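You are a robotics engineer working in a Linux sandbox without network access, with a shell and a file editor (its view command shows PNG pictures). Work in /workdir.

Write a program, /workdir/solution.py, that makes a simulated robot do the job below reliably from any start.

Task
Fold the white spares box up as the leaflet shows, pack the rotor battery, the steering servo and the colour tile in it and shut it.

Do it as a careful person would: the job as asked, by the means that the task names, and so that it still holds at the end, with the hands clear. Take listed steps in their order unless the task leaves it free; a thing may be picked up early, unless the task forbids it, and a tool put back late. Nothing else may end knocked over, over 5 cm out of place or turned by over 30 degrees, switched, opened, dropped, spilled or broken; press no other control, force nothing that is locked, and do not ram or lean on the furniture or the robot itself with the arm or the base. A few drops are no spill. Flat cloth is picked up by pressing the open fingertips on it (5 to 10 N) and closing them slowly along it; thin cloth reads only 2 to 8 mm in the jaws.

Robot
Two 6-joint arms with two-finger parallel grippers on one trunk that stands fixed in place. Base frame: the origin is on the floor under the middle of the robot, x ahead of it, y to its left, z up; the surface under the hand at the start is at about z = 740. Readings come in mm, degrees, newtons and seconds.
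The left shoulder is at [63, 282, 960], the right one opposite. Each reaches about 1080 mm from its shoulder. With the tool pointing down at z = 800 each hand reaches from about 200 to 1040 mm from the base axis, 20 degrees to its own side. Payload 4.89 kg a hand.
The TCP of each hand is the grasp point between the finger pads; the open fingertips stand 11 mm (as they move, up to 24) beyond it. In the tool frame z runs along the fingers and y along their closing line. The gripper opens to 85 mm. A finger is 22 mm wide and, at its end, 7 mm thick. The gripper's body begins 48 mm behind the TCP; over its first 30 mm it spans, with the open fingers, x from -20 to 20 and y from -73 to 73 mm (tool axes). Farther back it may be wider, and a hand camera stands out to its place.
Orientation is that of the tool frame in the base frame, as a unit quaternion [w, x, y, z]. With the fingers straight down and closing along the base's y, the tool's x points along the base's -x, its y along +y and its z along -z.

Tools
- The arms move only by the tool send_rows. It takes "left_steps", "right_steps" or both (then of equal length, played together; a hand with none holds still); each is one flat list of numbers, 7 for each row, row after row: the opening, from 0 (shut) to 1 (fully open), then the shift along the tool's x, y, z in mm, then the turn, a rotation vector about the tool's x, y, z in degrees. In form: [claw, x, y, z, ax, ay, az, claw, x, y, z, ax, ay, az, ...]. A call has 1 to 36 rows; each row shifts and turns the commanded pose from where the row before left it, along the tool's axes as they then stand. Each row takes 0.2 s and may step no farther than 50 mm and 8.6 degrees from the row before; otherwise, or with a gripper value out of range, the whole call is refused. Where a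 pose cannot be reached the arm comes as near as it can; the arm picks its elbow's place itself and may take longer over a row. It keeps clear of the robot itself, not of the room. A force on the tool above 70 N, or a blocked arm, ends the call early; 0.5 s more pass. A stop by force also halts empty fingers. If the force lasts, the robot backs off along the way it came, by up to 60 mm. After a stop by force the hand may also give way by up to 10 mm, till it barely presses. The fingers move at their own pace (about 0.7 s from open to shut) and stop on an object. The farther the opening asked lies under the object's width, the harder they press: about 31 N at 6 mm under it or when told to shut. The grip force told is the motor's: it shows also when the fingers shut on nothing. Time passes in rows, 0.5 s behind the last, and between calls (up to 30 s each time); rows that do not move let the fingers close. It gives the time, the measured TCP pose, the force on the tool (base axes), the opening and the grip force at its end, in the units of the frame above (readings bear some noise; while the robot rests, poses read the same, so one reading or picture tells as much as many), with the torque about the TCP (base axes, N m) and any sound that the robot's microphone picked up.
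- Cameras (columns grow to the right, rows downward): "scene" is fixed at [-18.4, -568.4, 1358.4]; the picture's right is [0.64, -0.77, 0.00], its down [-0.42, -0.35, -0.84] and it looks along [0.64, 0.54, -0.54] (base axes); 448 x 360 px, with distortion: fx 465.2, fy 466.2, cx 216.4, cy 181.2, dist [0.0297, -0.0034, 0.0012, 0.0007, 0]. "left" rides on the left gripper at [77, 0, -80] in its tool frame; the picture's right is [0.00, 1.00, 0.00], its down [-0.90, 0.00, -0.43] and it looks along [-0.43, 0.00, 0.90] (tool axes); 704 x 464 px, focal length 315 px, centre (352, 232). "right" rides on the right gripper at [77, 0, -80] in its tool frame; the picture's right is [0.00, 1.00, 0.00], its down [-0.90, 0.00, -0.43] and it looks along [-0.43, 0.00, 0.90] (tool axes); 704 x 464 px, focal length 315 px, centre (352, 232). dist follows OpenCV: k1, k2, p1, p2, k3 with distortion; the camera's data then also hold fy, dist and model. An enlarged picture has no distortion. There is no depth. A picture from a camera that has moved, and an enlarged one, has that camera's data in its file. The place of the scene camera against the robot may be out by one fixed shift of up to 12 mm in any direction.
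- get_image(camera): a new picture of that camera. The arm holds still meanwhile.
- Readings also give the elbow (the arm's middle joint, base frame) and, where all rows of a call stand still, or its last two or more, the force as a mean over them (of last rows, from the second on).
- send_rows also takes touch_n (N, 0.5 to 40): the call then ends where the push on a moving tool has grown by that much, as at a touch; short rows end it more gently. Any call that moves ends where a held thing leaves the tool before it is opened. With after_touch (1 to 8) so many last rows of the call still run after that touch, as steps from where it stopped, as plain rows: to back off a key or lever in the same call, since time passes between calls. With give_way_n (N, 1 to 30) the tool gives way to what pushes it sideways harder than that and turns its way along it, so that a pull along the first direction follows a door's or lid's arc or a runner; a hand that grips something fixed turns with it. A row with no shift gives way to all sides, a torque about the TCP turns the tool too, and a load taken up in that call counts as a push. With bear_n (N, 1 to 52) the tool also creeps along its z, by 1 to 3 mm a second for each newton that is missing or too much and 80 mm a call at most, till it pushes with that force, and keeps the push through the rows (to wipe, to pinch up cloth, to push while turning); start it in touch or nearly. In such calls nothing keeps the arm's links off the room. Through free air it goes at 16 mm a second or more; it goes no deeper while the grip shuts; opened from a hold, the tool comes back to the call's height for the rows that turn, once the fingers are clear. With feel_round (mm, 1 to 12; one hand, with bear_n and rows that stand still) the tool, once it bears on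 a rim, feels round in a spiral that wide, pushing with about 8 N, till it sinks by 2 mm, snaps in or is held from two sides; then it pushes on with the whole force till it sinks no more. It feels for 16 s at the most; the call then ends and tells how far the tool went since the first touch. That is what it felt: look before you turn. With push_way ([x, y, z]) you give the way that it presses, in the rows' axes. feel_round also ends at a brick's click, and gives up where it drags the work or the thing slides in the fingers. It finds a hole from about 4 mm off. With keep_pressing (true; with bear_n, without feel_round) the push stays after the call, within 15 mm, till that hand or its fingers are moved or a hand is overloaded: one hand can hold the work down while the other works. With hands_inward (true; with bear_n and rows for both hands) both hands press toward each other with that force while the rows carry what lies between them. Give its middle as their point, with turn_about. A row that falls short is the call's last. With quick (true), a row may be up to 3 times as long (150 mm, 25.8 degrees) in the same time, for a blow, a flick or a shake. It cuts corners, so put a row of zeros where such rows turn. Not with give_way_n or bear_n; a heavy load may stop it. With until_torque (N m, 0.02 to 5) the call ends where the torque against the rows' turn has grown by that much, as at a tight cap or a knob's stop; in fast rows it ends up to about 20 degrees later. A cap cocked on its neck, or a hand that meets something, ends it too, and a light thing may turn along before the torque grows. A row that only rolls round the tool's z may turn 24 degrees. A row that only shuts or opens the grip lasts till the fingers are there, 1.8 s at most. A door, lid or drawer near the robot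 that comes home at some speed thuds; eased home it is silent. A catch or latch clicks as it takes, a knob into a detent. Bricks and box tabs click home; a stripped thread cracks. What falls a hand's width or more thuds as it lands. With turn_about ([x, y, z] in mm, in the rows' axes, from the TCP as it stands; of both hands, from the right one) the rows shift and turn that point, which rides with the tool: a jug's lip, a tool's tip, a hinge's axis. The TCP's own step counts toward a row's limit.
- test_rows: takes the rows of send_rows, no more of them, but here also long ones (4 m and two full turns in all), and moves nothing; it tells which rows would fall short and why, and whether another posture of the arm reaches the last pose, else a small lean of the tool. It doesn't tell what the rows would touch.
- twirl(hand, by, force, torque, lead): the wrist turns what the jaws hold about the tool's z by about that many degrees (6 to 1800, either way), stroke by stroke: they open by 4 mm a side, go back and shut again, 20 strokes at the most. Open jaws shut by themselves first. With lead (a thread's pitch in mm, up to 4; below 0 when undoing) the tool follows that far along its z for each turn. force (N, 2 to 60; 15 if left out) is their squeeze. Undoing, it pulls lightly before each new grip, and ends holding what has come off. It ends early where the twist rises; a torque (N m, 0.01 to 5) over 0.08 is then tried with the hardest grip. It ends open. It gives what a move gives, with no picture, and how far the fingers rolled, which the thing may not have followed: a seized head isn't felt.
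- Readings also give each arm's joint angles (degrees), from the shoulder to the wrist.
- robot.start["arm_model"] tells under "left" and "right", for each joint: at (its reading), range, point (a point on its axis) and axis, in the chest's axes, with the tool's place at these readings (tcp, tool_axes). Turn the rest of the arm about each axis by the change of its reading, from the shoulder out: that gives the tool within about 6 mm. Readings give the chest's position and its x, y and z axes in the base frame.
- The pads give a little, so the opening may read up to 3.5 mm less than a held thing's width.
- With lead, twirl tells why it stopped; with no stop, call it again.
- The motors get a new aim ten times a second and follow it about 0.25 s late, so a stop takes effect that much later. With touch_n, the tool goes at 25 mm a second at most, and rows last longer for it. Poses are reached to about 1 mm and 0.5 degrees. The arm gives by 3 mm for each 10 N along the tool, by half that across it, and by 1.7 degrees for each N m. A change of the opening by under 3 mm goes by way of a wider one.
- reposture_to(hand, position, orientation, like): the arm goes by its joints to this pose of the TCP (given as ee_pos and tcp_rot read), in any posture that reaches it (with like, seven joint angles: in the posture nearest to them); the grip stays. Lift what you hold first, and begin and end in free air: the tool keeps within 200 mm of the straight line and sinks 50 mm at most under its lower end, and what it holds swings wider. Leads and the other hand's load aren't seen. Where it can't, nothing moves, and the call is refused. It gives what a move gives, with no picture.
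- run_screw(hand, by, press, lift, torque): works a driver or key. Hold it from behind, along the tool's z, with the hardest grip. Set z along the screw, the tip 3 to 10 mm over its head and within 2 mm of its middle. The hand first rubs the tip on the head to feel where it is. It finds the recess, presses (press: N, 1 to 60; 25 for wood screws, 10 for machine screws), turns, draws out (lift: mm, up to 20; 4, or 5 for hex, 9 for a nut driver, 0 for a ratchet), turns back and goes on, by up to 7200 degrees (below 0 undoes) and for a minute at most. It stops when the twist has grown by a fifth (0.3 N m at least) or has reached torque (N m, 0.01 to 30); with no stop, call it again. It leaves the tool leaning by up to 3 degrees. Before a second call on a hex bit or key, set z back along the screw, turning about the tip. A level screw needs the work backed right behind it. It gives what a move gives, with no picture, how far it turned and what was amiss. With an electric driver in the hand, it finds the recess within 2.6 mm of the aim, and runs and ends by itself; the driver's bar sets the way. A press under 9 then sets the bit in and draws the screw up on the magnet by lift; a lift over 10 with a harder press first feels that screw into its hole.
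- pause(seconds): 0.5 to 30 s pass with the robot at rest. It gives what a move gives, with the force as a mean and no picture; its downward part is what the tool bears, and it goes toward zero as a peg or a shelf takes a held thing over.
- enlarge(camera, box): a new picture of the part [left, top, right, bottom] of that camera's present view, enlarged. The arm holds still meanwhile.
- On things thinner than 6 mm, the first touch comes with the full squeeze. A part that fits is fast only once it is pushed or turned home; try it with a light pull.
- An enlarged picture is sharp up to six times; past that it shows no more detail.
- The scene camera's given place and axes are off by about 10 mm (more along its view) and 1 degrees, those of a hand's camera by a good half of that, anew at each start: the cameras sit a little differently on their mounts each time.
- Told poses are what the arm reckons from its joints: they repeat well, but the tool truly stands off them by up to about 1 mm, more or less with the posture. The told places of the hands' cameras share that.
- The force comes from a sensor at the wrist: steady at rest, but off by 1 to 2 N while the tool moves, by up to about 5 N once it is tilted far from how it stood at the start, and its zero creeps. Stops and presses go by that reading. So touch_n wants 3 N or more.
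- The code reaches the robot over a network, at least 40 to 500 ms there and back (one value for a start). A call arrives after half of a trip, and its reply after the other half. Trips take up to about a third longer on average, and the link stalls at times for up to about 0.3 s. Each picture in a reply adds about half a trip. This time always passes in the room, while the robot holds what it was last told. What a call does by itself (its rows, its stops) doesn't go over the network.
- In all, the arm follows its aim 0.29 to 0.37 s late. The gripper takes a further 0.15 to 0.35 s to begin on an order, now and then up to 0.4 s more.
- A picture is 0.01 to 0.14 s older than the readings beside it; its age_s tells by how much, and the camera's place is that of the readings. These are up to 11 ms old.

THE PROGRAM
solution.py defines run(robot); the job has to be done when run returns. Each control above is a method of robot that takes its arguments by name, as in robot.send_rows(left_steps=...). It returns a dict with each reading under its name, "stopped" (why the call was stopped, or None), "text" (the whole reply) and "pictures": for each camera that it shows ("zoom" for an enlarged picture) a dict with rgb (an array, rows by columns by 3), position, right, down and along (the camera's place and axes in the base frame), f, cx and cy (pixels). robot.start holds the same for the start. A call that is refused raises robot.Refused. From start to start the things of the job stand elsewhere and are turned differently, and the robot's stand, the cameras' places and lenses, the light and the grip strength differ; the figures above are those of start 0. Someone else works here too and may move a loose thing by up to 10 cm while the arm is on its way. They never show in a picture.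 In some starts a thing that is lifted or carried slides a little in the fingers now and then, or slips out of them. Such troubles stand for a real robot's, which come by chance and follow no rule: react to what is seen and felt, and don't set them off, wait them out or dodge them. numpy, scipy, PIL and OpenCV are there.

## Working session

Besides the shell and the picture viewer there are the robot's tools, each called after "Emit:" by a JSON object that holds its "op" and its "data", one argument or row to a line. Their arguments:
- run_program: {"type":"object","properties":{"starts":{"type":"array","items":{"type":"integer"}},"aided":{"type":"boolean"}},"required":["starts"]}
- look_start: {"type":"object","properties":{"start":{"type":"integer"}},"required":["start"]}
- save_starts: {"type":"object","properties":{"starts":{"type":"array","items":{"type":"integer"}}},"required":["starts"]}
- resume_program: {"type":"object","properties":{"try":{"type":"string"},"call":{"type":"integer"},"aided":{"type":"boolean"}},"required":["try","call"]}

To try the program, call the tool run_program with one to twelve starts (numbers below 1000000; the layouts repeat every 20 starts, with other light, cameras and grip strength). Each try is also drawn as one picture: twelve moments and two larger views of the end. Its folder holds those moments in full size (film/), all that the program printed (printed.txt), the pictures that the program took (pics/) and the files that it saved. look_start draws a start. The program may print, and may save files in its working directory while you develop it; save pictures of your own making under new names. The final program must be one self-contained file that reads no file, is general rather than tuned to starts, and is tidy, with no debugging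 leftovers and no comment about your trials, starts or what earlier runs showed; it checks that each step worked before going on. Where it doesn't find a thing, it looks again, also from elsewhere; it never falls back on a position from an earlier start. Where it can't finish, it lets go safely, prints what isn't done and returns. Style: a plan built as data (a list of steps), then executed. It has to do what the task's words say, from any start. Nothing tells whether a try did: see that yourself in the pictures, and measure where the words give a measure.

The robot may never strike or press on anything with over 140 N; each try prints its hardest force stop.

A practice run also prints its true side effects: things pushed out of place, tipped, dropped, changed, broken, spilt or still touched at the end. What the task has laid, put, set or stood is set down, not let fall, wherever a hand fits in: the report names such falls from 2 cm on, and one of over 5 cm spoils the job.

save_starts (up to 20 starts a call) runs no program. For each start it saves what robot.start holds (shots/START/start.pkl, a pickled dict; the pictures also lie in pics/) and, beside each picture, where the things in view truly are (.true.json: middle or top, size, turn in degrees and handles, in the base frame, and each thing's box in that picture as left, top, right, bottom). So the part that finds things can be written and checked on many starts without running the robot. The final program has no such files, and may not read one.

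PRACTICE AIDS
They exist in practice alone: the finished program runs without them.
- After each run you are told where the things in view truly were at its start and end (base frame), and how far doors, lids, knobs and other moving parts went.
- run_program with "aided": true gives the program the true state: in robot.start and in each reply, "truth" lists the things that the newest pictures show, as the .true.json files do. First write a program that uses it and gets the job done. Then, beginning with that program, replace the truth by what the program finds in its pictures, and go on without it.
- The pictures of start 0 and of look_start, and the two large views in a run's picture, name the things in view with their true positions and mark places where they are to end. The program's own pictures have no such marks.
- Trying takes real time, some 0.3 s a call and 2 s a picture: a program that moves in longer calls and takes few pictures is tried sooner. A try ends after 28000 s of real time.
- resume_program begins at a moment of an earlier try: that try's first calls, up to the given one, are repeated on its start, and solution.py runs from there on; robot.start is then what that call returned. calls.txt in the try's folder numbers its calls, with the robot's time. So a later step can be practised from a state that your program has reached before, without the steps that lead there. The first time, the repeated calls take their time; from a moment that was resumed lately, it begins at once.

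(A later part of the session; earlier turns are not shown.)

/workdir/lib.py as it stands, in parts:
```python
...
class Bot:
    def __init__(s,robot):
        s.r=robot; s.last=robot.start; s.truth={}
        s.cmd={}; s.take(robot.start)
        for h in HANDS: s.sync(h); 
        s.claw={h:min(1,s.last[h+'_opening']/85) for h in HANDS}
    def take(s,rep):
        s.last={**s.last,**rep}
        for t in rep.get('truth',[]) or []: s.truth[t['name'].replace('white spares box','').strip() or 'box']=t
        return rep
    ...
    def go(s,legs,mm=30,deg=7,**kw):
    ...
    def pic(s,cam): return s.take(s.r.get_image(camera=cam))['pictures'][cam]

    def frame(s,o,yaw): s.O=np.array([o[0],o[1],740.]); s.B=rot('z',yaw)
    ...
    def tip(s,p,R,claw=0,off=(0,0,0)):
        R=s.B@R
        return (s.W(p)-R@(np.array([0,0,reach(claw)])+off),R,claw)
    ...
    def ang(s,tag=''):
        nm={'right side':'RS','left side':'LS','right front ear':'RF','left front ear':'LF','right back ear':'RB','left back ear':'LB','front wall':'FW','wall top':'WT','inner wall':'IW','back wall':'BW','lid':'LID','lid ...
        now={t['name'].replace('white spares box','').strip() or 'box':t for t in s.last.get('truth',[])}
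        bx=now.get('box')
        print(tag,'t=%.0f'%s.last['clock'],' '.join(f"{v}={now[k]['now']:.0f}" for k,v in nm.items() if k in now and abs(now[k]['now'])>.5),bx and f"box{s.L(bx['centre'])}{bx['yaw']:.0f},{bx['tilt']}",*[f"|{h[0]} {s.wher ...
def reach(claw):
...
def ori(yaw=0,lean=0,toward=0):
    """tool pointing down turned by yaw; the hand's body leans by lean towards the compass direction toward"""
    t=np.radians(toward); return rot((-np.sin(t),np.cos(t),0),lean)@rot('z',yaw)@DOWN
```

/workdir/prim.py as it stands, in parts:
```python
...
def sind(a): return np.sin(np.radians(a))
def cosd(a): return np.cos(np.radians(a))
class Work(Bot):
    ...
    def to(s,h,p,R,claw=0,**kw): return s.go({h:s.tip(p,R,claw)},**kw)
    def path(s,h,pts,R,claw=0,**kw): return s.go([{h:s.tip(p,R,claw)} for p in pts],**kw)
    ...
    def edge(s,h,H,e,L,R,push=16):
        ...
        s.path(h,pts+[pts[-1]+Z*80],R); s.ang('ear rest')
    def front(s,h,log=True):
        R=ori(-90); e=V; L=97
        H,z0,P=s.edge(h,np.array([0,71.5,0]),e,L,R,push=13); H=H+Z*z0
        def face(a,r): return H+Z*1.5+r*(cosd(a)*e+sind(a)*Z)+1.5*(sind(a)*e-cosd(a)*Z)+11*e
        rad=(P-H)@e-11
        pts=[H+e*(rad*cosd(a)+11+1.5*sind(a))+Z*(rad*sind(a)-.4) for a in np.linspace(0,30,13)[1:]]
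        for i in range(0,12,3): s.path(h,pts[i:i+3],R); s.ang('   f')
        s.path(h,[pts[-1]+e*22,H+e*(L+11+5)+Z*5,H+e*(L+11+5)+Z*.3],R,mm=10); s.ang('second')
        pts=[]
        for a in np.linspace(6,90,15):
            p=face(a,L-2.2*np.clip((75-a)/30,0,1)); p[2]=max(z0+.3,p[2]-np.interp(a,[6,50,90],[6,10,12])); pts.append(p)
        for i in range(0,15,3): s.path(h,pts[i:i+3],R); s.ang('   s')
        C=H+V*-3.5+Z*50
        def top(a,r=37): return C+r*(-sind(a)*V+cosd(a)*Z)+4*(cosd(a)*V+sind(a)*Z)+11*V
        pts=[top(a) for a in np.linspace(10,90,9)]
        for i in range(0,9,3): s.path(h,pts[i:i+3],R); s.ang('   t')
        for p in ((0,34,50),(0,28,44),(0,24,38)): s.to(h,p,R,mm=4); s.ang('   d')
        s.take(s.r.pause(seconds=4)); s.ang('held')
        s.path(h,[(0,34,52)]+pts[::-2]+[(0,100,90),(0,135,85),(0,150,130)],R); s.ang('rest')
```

View /workdir/v/a.png

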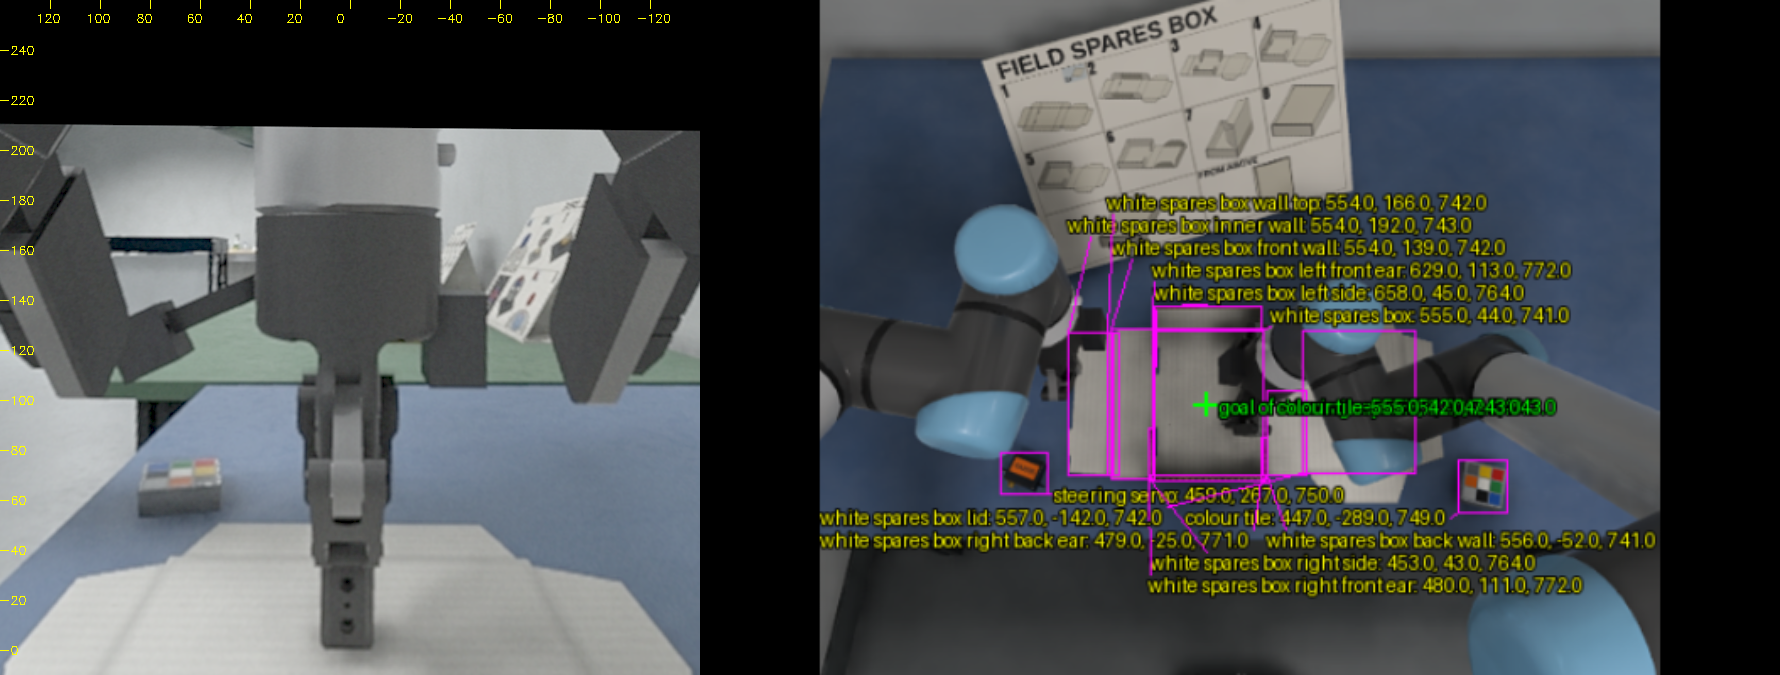

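```bash
cd /workdir
python3 - <<'E'
s=open('prim.py').read()
a=s.index("    def front(")
s=s[:a]+'''    def against(s,p,n,R):
        return np.array(p,float)+n*(11*abs(n@R[:,0])+7.5*abs(n@R[:,1]))
    def front(s,h,log=True):
        R=ori(-90); e=V; L=97
        H,z0,P=s.edge(h,np.array([0,71.5,0]),e,L,R,push=14); H=H+Z*z0
        pre=(H+e*(L+11)-P)@e
        D=lambda a: cosd(a)*V+sind(a)*Z
        def chain(fw,th,r): return H+Z*1.5+50.5*D(fw)+r*D(fw+th)+1.5*D(fw+th-90)
        pts=[chain(np.interp(t,[0,10,25],[0,4,7]),t,46.5-pre)+11*V-Z*.4 for t in np.linspace(0,56,13)[1:]]
        for i in range(0,12,3): s.path(h,pts[i:i+3],R); s.ang('   f')
        s.path(h,[pts[-1]+e*26,H+e*(L+11+5)+Z*8,H+e*(L+11+5)+Z*.5],R,mm=10); s.ang('second')
        pts=[]
        for fw,th in((0,15),(3,25),(7,33),(13,37),(20,39),(28,40),(36,40),(43,40),(50,40)):
            p=chain(fw,th,46.5)+11*V-Z*11; p[2]=max(p[2],z0+.5); pts.append(p)
        for i in range(0,9,3): s.path(h,pts[i:i+3],R); s.ang('   s')
        legs=[]
        for fw,th,lean in((60,40,0),(70,42,5),(80,45,10),(88,50,16),(91,60,22),(91,70,28),(91,80,32),(91,90,32),(91,100,32),(91,110,32),(91,118,32),(91,124,32)):
            Rk=ori(-90,lean,90); n=D(fw+th-90)
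            c=H+Z*1.5+47.1*D(fw)+6.8*D(fw+th/2)+(34-lean/8)*D(fw+th)+1.5*n
            legs.append({h:s.tip(s.against(c,n,Rk),Rk)})
        for i in range(0,12,2): s.go(legs[i:i+2]); s.ang('   t')
        s.take(s.r.pause(seconds=4)); s.ang('held')
        s.go(legs[::-1][:9]+[{h:s.tip((0,100,100),ori(-90,10,90))},{h:s.tip((0,150,130),R)}]); s.ang('rest')
    def jaws(s,A,B):
        A=np.array(A,float);B=np.array(B,float); d=A-B; o=np.linalg.norm(d)
        return s.tip((A+B)/2,ori(0,np.degrees(np.arctan2(-d[2],d[1])),90),min(1,o/85))
    def pinch(s,h):
        D=lambda a: cosd(a)*V+sind(a)*Z
        H=np.array([0,71.5,1.5])
        def A(fw,r=36): return H+r*D(fw)+1.5*D(fw-90)
        def AB(a,lean,o): return {h:s.jaws(a,a+o*D(180-lean))}
        a0=A(35,38)
        s.go([AB(a0+V*45+Z*70,45,85),AB(a0+V*40+Z*25,52,85),AB(a0,52,85)]); s.ang('approach')
        s.go([AB(A(f),52,85) for f in(45,55,65,75,85,91)]); s.ang('upright')
        s.go([AB(A(91),58,60)]); s.ang('  p')
        for th,r in((70,32),(90,32),(110,32),(130,32),(145,31),(160,29),(170,27)):
            B=H+47.1*Z+6.8*D(90+th/2)+r*D(90+th)+1.5*D(th)
            s.go({h:s.jaws(A(91,np.interp(th,[90,160],[36,22])),B)},mm=6); s.ang(f'  p{th}'); print(s.last[h+'_opening'],s.last[h+'_grip_force'])
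        for o in(11,6):
            s.go({h:s.tip((0,73-max(o,9.8)/2,21),ori(0),o/85)},mm=3); s.ang(f'  o{o}'); print(s.last[h+'_opening'],s.last[h+'_grip_force'],s.last['text'][-200:])
        s.to(h,(0,68,21),ori(0),.4); s.ang('opened')
        s.to(h,(0,68,110),ori(0),.4); s.ang('up')
'''
open('prim.py','w').write(s)
s=open('lib.py').read()
s=s.replace("if k in now and abs(now[k]['now'])>.5)","if k in now and abs(now[k]['now']-s.seen.get(k,0))>1.5)")
s=s.replace("s.truth={}","s.truth={}; s.seen={}")
s=s.replace("if 'sound' in l or 'heard' in l])","if 'sound' in l or 'heard' in l or 'click' in l])\n        for k in nm:\n            if k in now and abs(now[k]['now']-s.seen.get(k,0))>1.5: s.seen[k]=now[k]['now']")
open('lib.py','w').write(s)
E
cat > e.py <<'E'
def run(robot):
    b=Work(robot); b.frame((555,43.6),0.9); b.claw={'left':0,'right':.6}
    b.go({'left':b.tip((0,185,120),ori(-90))}); b.pic('left')
    b.front('left')
    if b.truth['front wall']['now']<30: return
    b.pinch('left')
    b.pic('left')
E
cat lib.py prim.py e.py > solution.py
```

```text
(no output)
```

Emit:
{"op": "resume_program", "data": {
  "try": "011_start3",
  "call": 51,
  "aided": true
}}

```text
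start 3: the program ran to its end; ended at 204 s after 38 calls; force stops 0; side effects: fs box front is still touched; fs box roll is still touched; fs box inner is still touched; fs box is still touched; picture: runs/013_start3/film.png
truly, at the start (base frame, mm): white spares box middle [553.0, 44.0, 741.0], turned -179.0 degrees; rotor battery middle [646.0, 292.0, 750.0], turned 35.0 degrees; white spares box inside top [553.0, 42.0, 743.0], turned -179.0 degrees; steering servo middle [459.0, 267.0, 750.0], turned 69.0 degrees; colour tile middle [447.0, -289.0, 749.0], turned 167.0 degrees; white spares box left lid wing middle [665.0, -143.0, 741.0], turned to 0.0 degrees (shut 90.0, open 0.0); white spares box lid flap middle [556.0, -227.0, 741.0], turned to 0.0 degrees (shut 90.0, open 0.0); white spares box lid middle [555.0, -142.0, 741.0], turned to -0.0 degrees (shut 90.0, open 0.0); white spares box left back ear middle [674.0, -50.0, 741.0], turned to 0.0 degrees (shut 90.0, open 0.0); white spares box inner wall middle [551.0, 192.0, 741.0], turned to 0.0 degrees (shut 90.0, open 0.0); white spares box wall top middle [551.0, 166.0, 741.0], turned to -0.0 degrees (shut 90.0, open 0.0); white spares box back wall middle [554.0, -52.0, 741.0], turned to -0.0 degrees (shut 90.0, open 0.0); white spares box front wall middle [552.0, 139.0, 741.0], turned to -0.0 degrees (shut 90.0, open 0.0); white spares box right lid wing middle [445.0, -146.0, 741.0], turned to 0.0 degrees (shut 90.0, open 0.0); white spares box right front ear middle [432.0, 140.0, 741.0], turned to -0.0 degrees (shut 90.0, open 0.0); white spares box left front ear middle [672.0, 142.0, 741.0], turned to -0.0 degrees (shut 90.0, open 0.0)
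truly, at the end (base frame, mm): white spares box middle [556.0, 52.0, 774.0], turned -178.0 degrees; rotor battery middle [646.0, 292.0, 750.0], turned 35.0 degrees; white spares box inside top [556.0, 50.0, 774.0], turned -178.0 degrees; steering servo middle [459.0, 267.0, 750.0], turned 69.0 degrees; colour tile middle [447.0, -289.0, 749.0], turned 167.0 degrees; white spares box inner wall middle [554.0, 109.0, 855.0], turned to 96.1 degrees (shut 90.0, open 0.0); white spares box wall top middle [554.0, 132.0, 854.0], turned to 19.2 degrees (shut 90.0, open 0.0); white spares box front wall middle [554.0, 124.0, 828.0], turned to 43.5 degrees (shut 90.0, open 0.0); white spares box back wall middle [558.0, -35.0, 741.0], turned to 26.9 degrees (shut 90.0, open 0.0); white spares box right back ear middle [484.0, -23.0, 767.0], turned to 89.5 degrees (shut 90.0, open 0.0); white spares box right front ear middle [483.0, 101.0, 830.0], turned to 84.5 degrees (shut 90.0, open 0.0); white spares box left back ear middle [632.0, -19.0, 767.0], turned to 90.3 degrees (shut 90.0, open 0.0); white spares box right side middle [456.0, 39.0, 795.0], turned to 81.2 degrees (shut 90.0, open 0.0); white spares box left side middle [656.0, 45.0, 795.0], turned to 81.5 degrees (shut 90.0, open 0.0); white spares box lid middle [561.0, -125.0, 742.0], turned to 0.2 degrees (shut 90.0, open 0.0); white spares box right lid wing middle [451.0, -131.0, 742.0], turned to 0.0 degrees (shut 90.0, open 0.0)
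truly, parts that move: white spares box left lid wing turns from 90 (shut) to 0 (open) degrees: 0 at the start, 0 to 0 on the way, 0 at the end; white spares box lid flap turns from 90 (shut) to 0 (open) degrees: 0 at the start, 0 to 0 on the way, 0 at the end; white spares box lid turns from 90 (shut) to 0 (open) degrees: -0 at the start, -0.2 to 0.2 on the way, 0.2 at the end; white spares box left back ear turns from 90 (shut) to 0 (open) degrees: 0 at the start, 0 to 90.8 on the way, 90.3 at the end; white spares box inner wall turns from 90 (shut) to 0 (open) degrees: 0 at the start, 0 to 102.8 on the way, 96.1 at the end; white spares box wall top turns from 90 (shut) to 0 (open) degrees: -0 at the start, -0 to 91 on the way, 19.2 at the end; white spares box back wall turns from 90 (shut) to 0 (open) degrees: -0 at the start, -0 to 27 on the way, 26.9 at the end; white spares box front wall turns from 90 (shut) to 0 (open) degrees: -0 at the start, -0 to 95.1 on the way, 43.5 at the end
3 -0.1] |r [ -0.8 -24.9   5.7] F[-4.1 -2.1 35. ] 
approach t=182  box[ 1.  -0.6  1. ]-179,0 |l [ 0.4 77.4 55.9] F[-1.8 -1.3 -1.3] |r [ -0.7 -24.9   5.7] F[-4.2 -1.4 35. ] 
upright t=184 FW=86 box[ 1.  -0.6  1. ]-179,0 |l [ 0.7 47.1 71.5] F[-1.2  1.2 -0.3] |r [ -0.7 -24.9   5.7] F[-4.  -1.4 34.9] 
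  p t=185  box[ 1.  -0.6  1. ]-179,0 |l [ 0.9 57.7 64.3] F[-1.1  2.7  3.5] |r [ -0.7 -24.9   5.7] F[-4.1 -1.6 35. ] 
  p70 t=186 FW=84 WT=36 box[ 1.  -0.6  1. ]-179,0 |l [-0.2 58.8 63.8] F[-2.9  3.8  2.7] |r [ -0.8 -24.9   5.8] F[-3.8 -0.6 34.7] stopped in row 2 (left hand): the held thing left 
59.3 24.0
  p90 t=188 LF=92 FW=81 WT=67 IW=11 box[ 1.  -0.6  1. ]-179,0 |l [ 0.2 52.8 50.6] F[-5.4  2.6  8. ] |r [ -0.8 -24.9   5.7] F[-3.8 -1.6 34.9] 
55.2 20.4
  p110 t=190 RS=84 LS=84 RF=94 LF=95 WT=77 IW=14 box[ 1.  -0.6  1. ]-179,0 |l [ 0.4 52.9 44.9] F[-5.7  2.8 13.5] |r [ -0.8 -24.9   5.7] F[-3.4 -1.7 34.5] 
53.5 22.4
  p130 t=192 RS=90 LS=90 WT=91 box[ 1.  -0.6  1. ]-179,0 |l [ 0.3 53.1 36.7] F[-1.5  0.6 10.4] |r [ -0.8 -24.9   5.7] F[-3.8 -1.3 34.5] 
52.8 24.4
  p145 t=193 WT=87 IW=24 box[ 1.  -0.6  1. ]-179,0 |l [ 0.4 54.3 34.3] F[-1.8 -2.6 14.2] |r [ -0.8 -24.9   5.7] F[-3.5 -1.4 34.4] 
52.3 23.5
  p160 t=194 RF=89 LF=89 WT=77 IW=43 box[ 1.  -0.6  1. ]-179,0 |l [ 0.5 55.3 28.6] F[  1.3 -13.2   6.6] |r [ -0.8 -24.9   5.7] F[-3.8 -0.9 34.7] 
50.4 17.9
  p170 t=196 FW=79 WT=56 IW=71 box[1.  0.4 1. ]-179,0 |l [ 0.6 58.2 27. ] F[  1.7 -12.6   4.9] |r [ -0.7 -24.5   5.8] F[-3.7 -0.2 34.6] 
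47.5 21.5
  o11 t=198 FW=81 WT=40 IW=92 box[1.  1.4 1. ]-179,0 |l [ 0.  58.9 22. ] F[  3.8 -17.8   0.3] |r [ -0.8 -23.4   6. ] F[-3.5  2.9 34.7] 
42.7 20.9 302.0, -317.2, 1294.1]
left joints allow a turn about the tool's z of: [190.0, -150.0]
chest position: [-0.3, -0.3, 960.0]
chest axes: [[1.0, 0.0, 0.0006], [0.0, 1.0, 0.0003], [-0.0006, -0.0003, 1.0]]
  o6 t=199 WT=33 IW=100 box[1.  1.4 1. ]-179,0 |l [ 0.2 59.1 20.9] F[  3.4 -17.4   0.3] |r [ -0.9 -23.    6. ] F[-3.5  3.6 34.7] 
40.8 21.3 302.0, -317.2, 1294.1]
left joints allow a turn about the tool's z of: [190.0, -150.0]
chest position: [-0.3, -0.3, 960.0]
chest axes: [[1.0, 0.0, 0.0006], [0.0, 1.0, 0.0003], [-0.0006, -0.0003, 1.0]]
opened t=200 WT=31 IW=103 box[1.  1.4 1. ]-179,0 |l [ 0.2 59.2 20.7] F[  3.6 -17.2   0.3] |r [ -0.9 -22.9   6. ] F[-3.4  4.  35.1] 
up t=204 RS=81 LS=82 RF=84 LF=84 FW=43 WT=19 IW=96 BW=27 box[ 1.1  8.4 34. ]-178,27 |l [  0.1  66.  108.4] F[-0.3 -1.7 -5.5] |r [ -1.7 -28.1  -5.5] F[-2.1 -1.9 16.7]
```

```bash
cd /workdir; head -22 runs/013_start3/printed.txt | sed 's/|r.*//' | cut -c1-170
```

```text
  edge -2.5 11.7 [  0.5 181.    0.2] 0.17344150361657282
  edge -3.013177124137883 11.8 [  0.5 180.9   0.2] 0.17344150361657282
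  edge -3.513177124137883 14.8 [  0.7 180.8   0.3] 0.17344150361657282
   f t=152 RS=75 LS=75 RF=91 LF=90 RB=90 LB=91 FW=4 WT=7 IW=6 box[-0.  -0.6  1. ]-179,0 |l [  0.6 178.5  17.2] F[ 1.2 13.5  0.7] 
   f t=153 WT=14 IW=13 box[-0.  -0.6  1. ]-179,0 |l [  0.6 173.4  30.4] F[ 0.1 13.2  2.9] 
   f t=155 WT=28 IW=15 box[-0.  -0.6  1. ]-179,0 |l [  0.6 166.7  38.5] F[1.  9.6 3.7] 
   f t=156 FW=0 WT=45 box[-0.  -0.6  1. ]-179,0 |l [  1.3 156.7  43.9] F[-1.2  6.2  2.7] 
second t=158 WT=19 IW=0 box[-0.  -0.6  1. ]-179,0 |l [  0.4 187.2   0.9] F[-0.2 -0.4  0.4] 
   s t=160 FW=5 WT=26 IW=3 box[-0.  -0.6  1. ]-179,0 |l [  0.4 172.5  25.4] F[-1.4  1.9 -0.2] 
   s t=161 FW=19 WT=39 IW=9 box[-0.  -0.6  1. ]-179,0 |l [  1.  148.7  56.7] F[-0.7  2.9 -0.9] 
   s t=162 FW=39 WT=43 box[-0.  -0.6  1. ]-179,0 |l [  0.5 119.7  76.2] F[-1.6  2.5  0.5] 
   t t=163 FW=66 WT=35 IW=7 box[-0.  -0.6  1. ]-179,0 |l [ 1.  88.4 88.1] F[ 0.4  1.6 -0.1] 
   t t=165 RF=96 LF=96 FW=89 box[-0.  -0.6  1. ]-179,0 |l [ 1.2 53.3 82. ] F[-0.2  0.3  1.7] 
   t t=166 RF=107 LF=107 FW=94 WT=43 IW=10 box[-0.  -0.6  1. ]-179,0 |l [ 1.1 41.7 68.5] F[-2.7 -0.1  3.3] 
   t t=167 RF=114 LF=114 WT=51 box[-0.  -0.6  1. ]-179,0 |l [ 1.1 38.2 64.8] F[-1.3 -0.3  9.7] 
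   t t=168 RS=78 LS=78 RF=118 LF=117 WT=58 box[-0.  -0.6  1. ]-179,0 |l [ 1.1 37.1 62.1] F[-5.4  3.5 27. ] 
   t t=169 RF=120 LF=119 WT=62 box[-0.  -0.6  1. ]-179,0 |l [ 1.  36.8 60.8] F[-8.9  2.2 42.2] 
held t=174 RS=82 LS=82 RF=123 LF=122 WT=71 IW=9 box[ 1.  -0.6  1. ]-179,0 |l [ 1.3 37.4 58.7] F[-7.   2.8 37.3] 
rest t=177 LS=80 RF=91 LF=90 FW=53 WT=38 IW=1 box[ 1.  -0.6  1. ]-179,0 |l [  1.  149.3 130. ] F[-0.4 -0.3 -0.1] 
approach t=182  box[ 1.  -0.6  1. ]-179,0 |l [ 0.4 77.4 55.9] F[-1.8 -1.3 -1.3] 
upright t=184 FW=86 box[ 1.  -0.6  1. ]-179,0 |l [ 0.7 47.1 71.5] F[-1.2  1.2 -0.3] 
  p t=185  box[ 1.  -0.6  1. ]-179,0 |l [ 0.9 57.7 64.3] F[-1.1  2.7  3.5] 
```

```bash
cd /workdir && cat lib.py && cat prim.py && cat e.py && ls runs runs/013_start3 runs/013_start3/film
```

```text
import numpy as np, json, math
from scipy.spatial.transform import Rotation as Rot
np.set_printoptions(precision=1,suppress=True,linewidth=160)
HANDS=('left','right')
def quat2R(q): return Rot.from_quat([q[1],q[2],q[3],q[0]]).as_matrix()
def R2quat(R):
    q=Rot.from_matrix(R).as_quat(); return [float(q[3]),float(q[0]),float(q[1]),float(q[2])]
def rot(axis,deg):
    a=np.array({'x':(1,0,0),'y':(0,1,0),'z':(0,0,1)}[axis] if isinstance(axis,str) else axis,float)
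    return Rot.from_rotvec(a/np.linalg.norm(a)*np.radians(deg)).as_matrix()
DOWN=np.diag([-1.,1,-1])
class Bot:
    def __init__(s,robot):
        s.r=robot; s.last=robot.start; s.truth={}; s.seen={}
        s.cmd={}; s.take(robot.start)
        for h in HANDS: s.sync(h); 
        s.claw={h:min(1,s.last[h+'_opening']/85) for h in HANDS}
    def take(s,rep):
        s.last={**s.last,**rep}
        for t in rep.get('truth',[]) or []: s.truth[t['name'].replace('white spares box','').strip() or 'box']=t
        return rep
    def pose(s,h): return np.array(s.last[h+'_ee_pos'],float),quat2R(s.last[h+'_tcp_rot'])
    def sync(s,h): s.cmd[h]=s.pose(h)
    def force(s,h): return np.array(s.last[h+'_force'])
    def rows(s,legs,mm,deg):
        """legs: list of dict hand->(pos,R,claw). returns dict hand->list of rows"""
        hs=sorted({h for l in legs for h in l})
        cur={h:(*s.cmd[h],s.claw[h]) for h in hs}
        out={h:[] for h in hs}
        for l in legs:
            n=l.get('n',1) if False else 1
            for h in l:
                p,R,c=l[h]; p0,R0,c0=cur[h]
                n=max(n,math.ceil(np.linalg.norm(p-p0)/mm-1e-6),math.ceil(np.degrees(Rot.from_matrix(R0.T@R).magnitude())/deg-1e-6))
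            for h in hs:
                p0,R0,c0=cur[h]; p,R,c=l.get(h,cur[h])
                if c is None: c=c0
                w=Rot.from_matrix(R0.T@R).as_rotvec()/n
                Rk=R0
                for k in range(n):
                    out[h].append([float(c),*(Rk.T@(p-p0)/n).tolist(),*np.degrees(w).tolist()])
                    Rk=Rk@Rot.from_rotvec(w).as_matrix()
                cur[h]=(np.array(p,float),R,c)
        return out
    def go(s,legs,mm=30,deg=7,**kw):
        if isinstance(legs,dict): legs=[legs]
        out=s.rows(legs,mm,deg)
        n=len(next(iter(out.values())))
        for i in range(0,n,36):
            rep=s.take(s.r.send_rows(**{h+'_steps':sum(v[i:i+36],[]) for h,v in out.items()},**kw))
            for h,v in out.items():
                p,R=s.cmd[h]
                for r in v[i:i+36]:
                    p=p+R@r[1:4]; R=R@Rot.from_rotvec(np.radians(r[4:7])).as_matrix()
                s.cmd[h]=(p,R); s.claw[h]=r[0]
            if rep['stopped']:
                for h in HANDS:
                    if h in out or h+'_still pressing with' not in rep: s.sync(h)
                break
            if 'short' in rep['text']: print('SHORT',[l for l in rep['text'].split('\n') if 'short' in l])
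        return rep
    def say(s,tag,hs=HANDS):
        print(tag,'t=%.0f'%s.last['clock'],(s.last['stopped'] or '')[:70],*[f"| {h[0]} {s.pose(h)[0]} F{s.force(h)} o{s.last[h+'_opening']}" for h in hs], s.last.get('sound',''))
    def pic(s,cam): return s.take(s.r.get_image(camera=cam))['pictures'][cam]

    def frame(s,o,yaw): s.O=np.array([o[0],o[1],740.]); s.B=rot('z',yaw)
    def W(s,p): return s.O+s.B@np.array(p,float)
    def L(s,p): return s.B.T@(np.array(p,float)-s.O)
    def tip(s,p,R,claw=0,off=(0,0,0)):
        R=s.B@R
        return (s.W(p)-R@(np.array([0,0,reach(claw)])+off),R,claw)
    def where(s,h,off=(0,0,0)):
        p,R=s.pose(h); return s.L(p+R@(np.array([0,0,reach(s.last[h+'_opening']/85)])+off))
    def ang(s,tag=''):
        nm={'right side':'RS','left side':'LS','right front ear':'RF','left front ear':'LF','right back ear':'RB','left back ear':'LB','front wall':'FW','wall top':'WT','inner wall':'IW','back wall':'BW','lid':'LID','lid flap':'FL','right lid wing':'RW','left lid wing':'LW'}
        now={t['name'].replace('white spares box','').strip() or 'box':t for t in s.last.get('truth',[])}
        bx=now.get('box')
        print(tag,'t=%.0f'%s.last['clock'],' '.join(f"{v}={now[k]['now']:.0f}" for k,v in nm.items() if k in now and abs(now[k]['now']-s.seen.get(k,0))>1.5),bx and f"box{s.L(bx['centre'])}{bx['yaw']:.0f},{bx['tilt']}",*[f"|{h[0]} {s.where(h)} F{s.B.T@s.force(h)}" for h in HANDS],(s.last['stopped'] or '')[:50],*[l for l in s.last['text'].split('\n') if 'sound' in l or 'heard' in l or 'click' in l])
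        for k in nm:
            if k in now and abs(now[k]['now']-s.seen.get(k,0))>1.5: s.seen[k]=now[k]['now']
def reach(claw):
    a=np.arcsin(np.clip((claw*42.5-5.6)/57.5,-1,1)); return 57.5*np.cos(a)-33.2
def ori(yaw=0,lean=0,toward=0):
    """tool pointing down turned by yaw; the hand's body leans by lean towards the compass direction toward"""
    t=np.radians(toward); return rot((-np.sin(t),np.cos(t),0),lean)@rot('z',yaw)@DOWN

U=np.array([1.,0,0]);V=np.array([0,1.,0]);Z=np.array([0,0,1.])
def sind(a): return np.sin(np.radians(a))
def cosd(a): return np.cos(np.radians(a))
class Work(Bot):
    def truthframe(s):
        t=[t for t in s.last['truth'] if t['name']=='white spares box'][0]
        s.frame(t['centre'],t['yaw']+180)
    def to(s,h,p,R,claw=0,**kw): return s.go({h:s.tip(p,R,claw)},**kw)
    def path(s,h,pts,R,claw=0,**kw): return s.go([{h:s.tip(p,R,claw)} for p in pts],**kw)
    def settle(s,h):
        p,R=s.pose(h)
        if np.linalg.norm(p-s.cmd[h][0])>1.5: print('resync',h,p-s.cmd[h][0]); s.sync(h)
    def lift(s,h,z=110):
        p=s.where(h); s.sync(h); R=s.B.T@s.cmd[h][1]
        s.to(h,(p[0],p[1],z),R,s.claw[h]); s.settle(h)
    def hold(s,h,p,R,claw=.6,n=34):
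        s.path(h,[(p[0],p[1],110),(p[0],p[1],13)],R,claw)
        s.to(h,(p[0],p[1],-4),R,claw,mm=2,touch_n=3)
        way=s.cmd[h][1].T@-Z
        s.take(s.r.send_rows(**{h+'_steps':[claw,0,0,0,0,0,0]*4},bear_n=n,keep_pressing=True,push_way=way.tolist())); s.sync(h); s.ang('hold')
    def edge(s,h,H,e,L,R,push=16):
        p=H+e*(L+11+5)
        s.path(h,[p+Z*110,p+Z*5],R)
        s.to(h,p-Z*4,R,mm=1.5,touch_n=3); z0=s.where(h)[2]
        d=L+11-2.5
        for k in range(5):
            s.to(h,H+e*d+Z*(z0-.4),R,mm=2.5); f=s.B.T@s.force(h)@e
            print('  edge',d-L-11,round(f,1),s.where(h),z0)
            if f>push-2: break
            d-=np.clip((push-f)/4.5,.5,2.5)
        return H+e*((s.where(h)-H)@e-11-L+.06*f), z0, H+e*d
    def fold(s,h,H,e,L,R,goal,wait=5,first=27,r=None,log=False):
        H=np.array(H,float); H,z0,P=s.edge(h,H,e,L,R); H=H+Z*z0
        def face(a,r): return H+Z*1.5+r*(cosd(a)*e+sind(a)*Z)+1.5*(sind(a)*e-cosd(a)*Z)+11*e
        rad=(P-H)@e-11
        pts=[H+e*(rad*cosd(a)+11+1.5*sind(a))+Z*(rad*sind(a)-.4) for a in np.linspace(0,first,9)[1:]]
        if log:
            for p in pts: s.to(h,p,R); s.ang('   f')
        else: s.path(h,pts,R); s.ang('first')
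        s.path(h,[pts[-1]+e*16,H+e*(L+11+5)+Z*5,H+e*(L+11+5)+Z*.3],R,mm=8); s.ang('second')
        pts=[]
        for a in np.linspace(6,90,15):
            p=face(a,L-2*np.clip((75-a)/30,0,1)); p[2]=max(z0+.3,p[2]-np.interp(a,[6,50,90],[5,6,9])); pts.append(p)
        r=r or L-9
        over=[face(a,r) for a in np.linspace(90,goal,int((goal-90)/7)+2)[1:]]
        s.path(h,pts+over,R); s.ang('over')
        s.take(s.r.pause(seconds=wait)); s.ang('held')
        back=over[::-1]+[face(85,r),face(70,r)+e*5]
        s.path(h,back+[back[-1]+Z*70],R); s.ang('rest')
    def ear(s,h,su,sv,R,goal,wait=5,r=42,z=24):
        H=np.array([su*96.5,sv*68.4,0]); Rl=R
        def at(a):
            d=cosd(a)*sv*V-sind(a)*su*U; n=sind(a)*sv*V+cosd(a)*su*U
            c=Rl@np.array([11*np.sign(n@Rl[:,0]),7.5*np.sign(n@Rl[:,1]),0])
            return H+r*d+n*(1.5+c@n)+Z*z
        pts=[at(-35)+Z*80,at(-35)]+[at(a) for a in np.linspace(-30,goal,16)]
        s.path(h,pts,R); s.ang('ear over')
        s.take(s.r.pause(seconds=wait)); s.ang('held')
        pts=[at(a) for a in np.linspace(goal,72,9)]
        s.path(h,pts+[pts[-1]+Z*80],R); s.ang('ear rest')
    def against(s,p,n,R):
        return np.array(p,float)+n*(11*abs(n@R[:,0])+7.5*abs(n@R[:,1]))
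    def front(s,h,log=True):
        R=ori(-90); e=V; L=97
        H,z0,P=s.edge(h,np.array([0,71.5,0]),e,L,R,push=14); H=H+Z*z0
        pre=(H+e*(L+11)-P)@e
        D=lambda a: cosd(a)*V+sind(a)*Z
        def chain(fw,th,r): return H+Z*1.5+50.5*D(fw)+r*D(fw+th)+1.5*D(fw+th-90)
        pts=[chain(np.interp(t,[0,10,25],[0,4,7]),t,46.5-pre)+11*V-Z*.4 for t in np.linspace(0,56,13)[1:]]
        for i in range(0,12,3): s.path(h,pts[i:i+3],R); s.ang('   f')
        s.path(h,[pts[-1]+e*26,H+e*(L+11+5)+Z*8,H+e*(L+11+5)+Z*.5],R,mm=10); s.ang('second')
        pts=[]
        for fw,th in((0,15),(3,25),(7,33),(13,37),(20,39),(28,40),(36,40),(43,40),(50,40)):
            p=chain(fw,th,46.5)+11*V-Z*11; p[2]=max(p[2],z0+.5); pts.append(p)
        for i in range(0,9,3): s.path(h,pts[i:i+3],R); s.ang('   s')
        legs=[]
        for fw,th,lean in((60,40,0),(70,42,5),(80,45,10),(88,50,16),(91,60,22),(91,70,28),(91,80,32),(91,90,32),(91,100,32),(91,110,32),(91,118,32),(91,124,32)):
            Rk=ori(-90,lean,90); n=D(fw+th-90)
            c=H+Z*1.5+47.1*D(fw)+6.8*D(fw+th/2)+(34-lean/8)*D(fw+th)+1.5*n
            legs.append({h:s.tip(s.against(c,n,Rk),Rk)})
        for i in range(0,12,2): s.go(legs[i:i+2]); s.ang('   t')
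        s.take(s.r.pause(seconds=4)); s.ang('held')
        s.go(legs[::-1][:9]+[{h:s.tip((0,100,100),ori(-90,10,90))},{h:s.tip((0,150,130),R)}]); s.ang('rest')
    def jaws(s,A,B):
        A=np.array(A,float);B=np.array(B,float); d=A-B; o=np.linalg.norm(d)
        return s.tip((A+B)/2,ori(0,np.degrees(np.arctan2(-d[2],d[1])),90),min(1,o/85))
    def pinch(s,h):
        D=lambda a: cosd(a)*V+sind(a)*Z
        H=np.array([0,71.5,1.5])
        def A(fw,r=36): return H+r*D(fw)+1.5*D(fw-90)
        def AB(a,lean,o): return {h:s.jaws(a,a+o*D(180-lean))}
        a0=A(35,38)
        s.go([AB(a0+V*45+Z*70,45,85),AB(a0+V*40+Z*25,52,85),AB(a0,52,85)]); s.ang('approach')
        s.go([AB(A(f),52,85) for f in(45,55,65,75,85,91)]); s.ang('upright')
        s.go([AB(A(91),58,60)]); s.ang('  p')
        for th,r in((70,32),(90,32),(110,32),(130,32),(145,31),(160,29),(170,27)):
            B=H+47.1*Z+6.8*D(90+th/2)+r*D(90+th)+1.5*D(th)
            s.go({h:s.jaws(A(91,np.interp(th,[90,160],[36,22])),B)},mm=6); s.ang(f'  p{th}'); print(s.last[h+'_opening'],s.last[h+'_grip_force'])
        for o in(11,6):
            s.go({h:s.tip((0,73-max(o,9.8)/2,21),ori(0),o/85)},mm=3); s.ang(f'  o{o}'); print(s.last[h+'_opening'],s.last[h+'_grip_force'],s.last['text'][-200:])
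        s.to(h,(0,68,21),ori(0),.4); s.ang('opened')
        s.to(h,(0,68,110),ori(0),.4); s.ang('up')
def run(robot):
    b=Work(robot); b.frame((555,43.6),0.9); b.claw={'left':0,'right':.6}
    b.go({'left':b.tip((0,185,120),ori(-90))}); b.pic('left')
    b.front('left')
    if b.truth['front wall']['now']<30: return
    b.pinch('left')
    b.pic('left')
runs:
002_start1
003_start3
004_start3
005_start3
006_start3
007_start3
008_start3
009_start3
010_start3
011_start3
012_start3
013_start3

runs/013_start3:
calls.txt
film
film.png
pics
printed.txt
solution.py

runs/013_start3/film:
00_140s.png
01_140s.png
02_140s.png
03_149s.png
04_158s.png
05_167s.png
06_167s.png
07_177s.png
08_188s.png
09_199s.png
10_199s.png
11_204s.png
```

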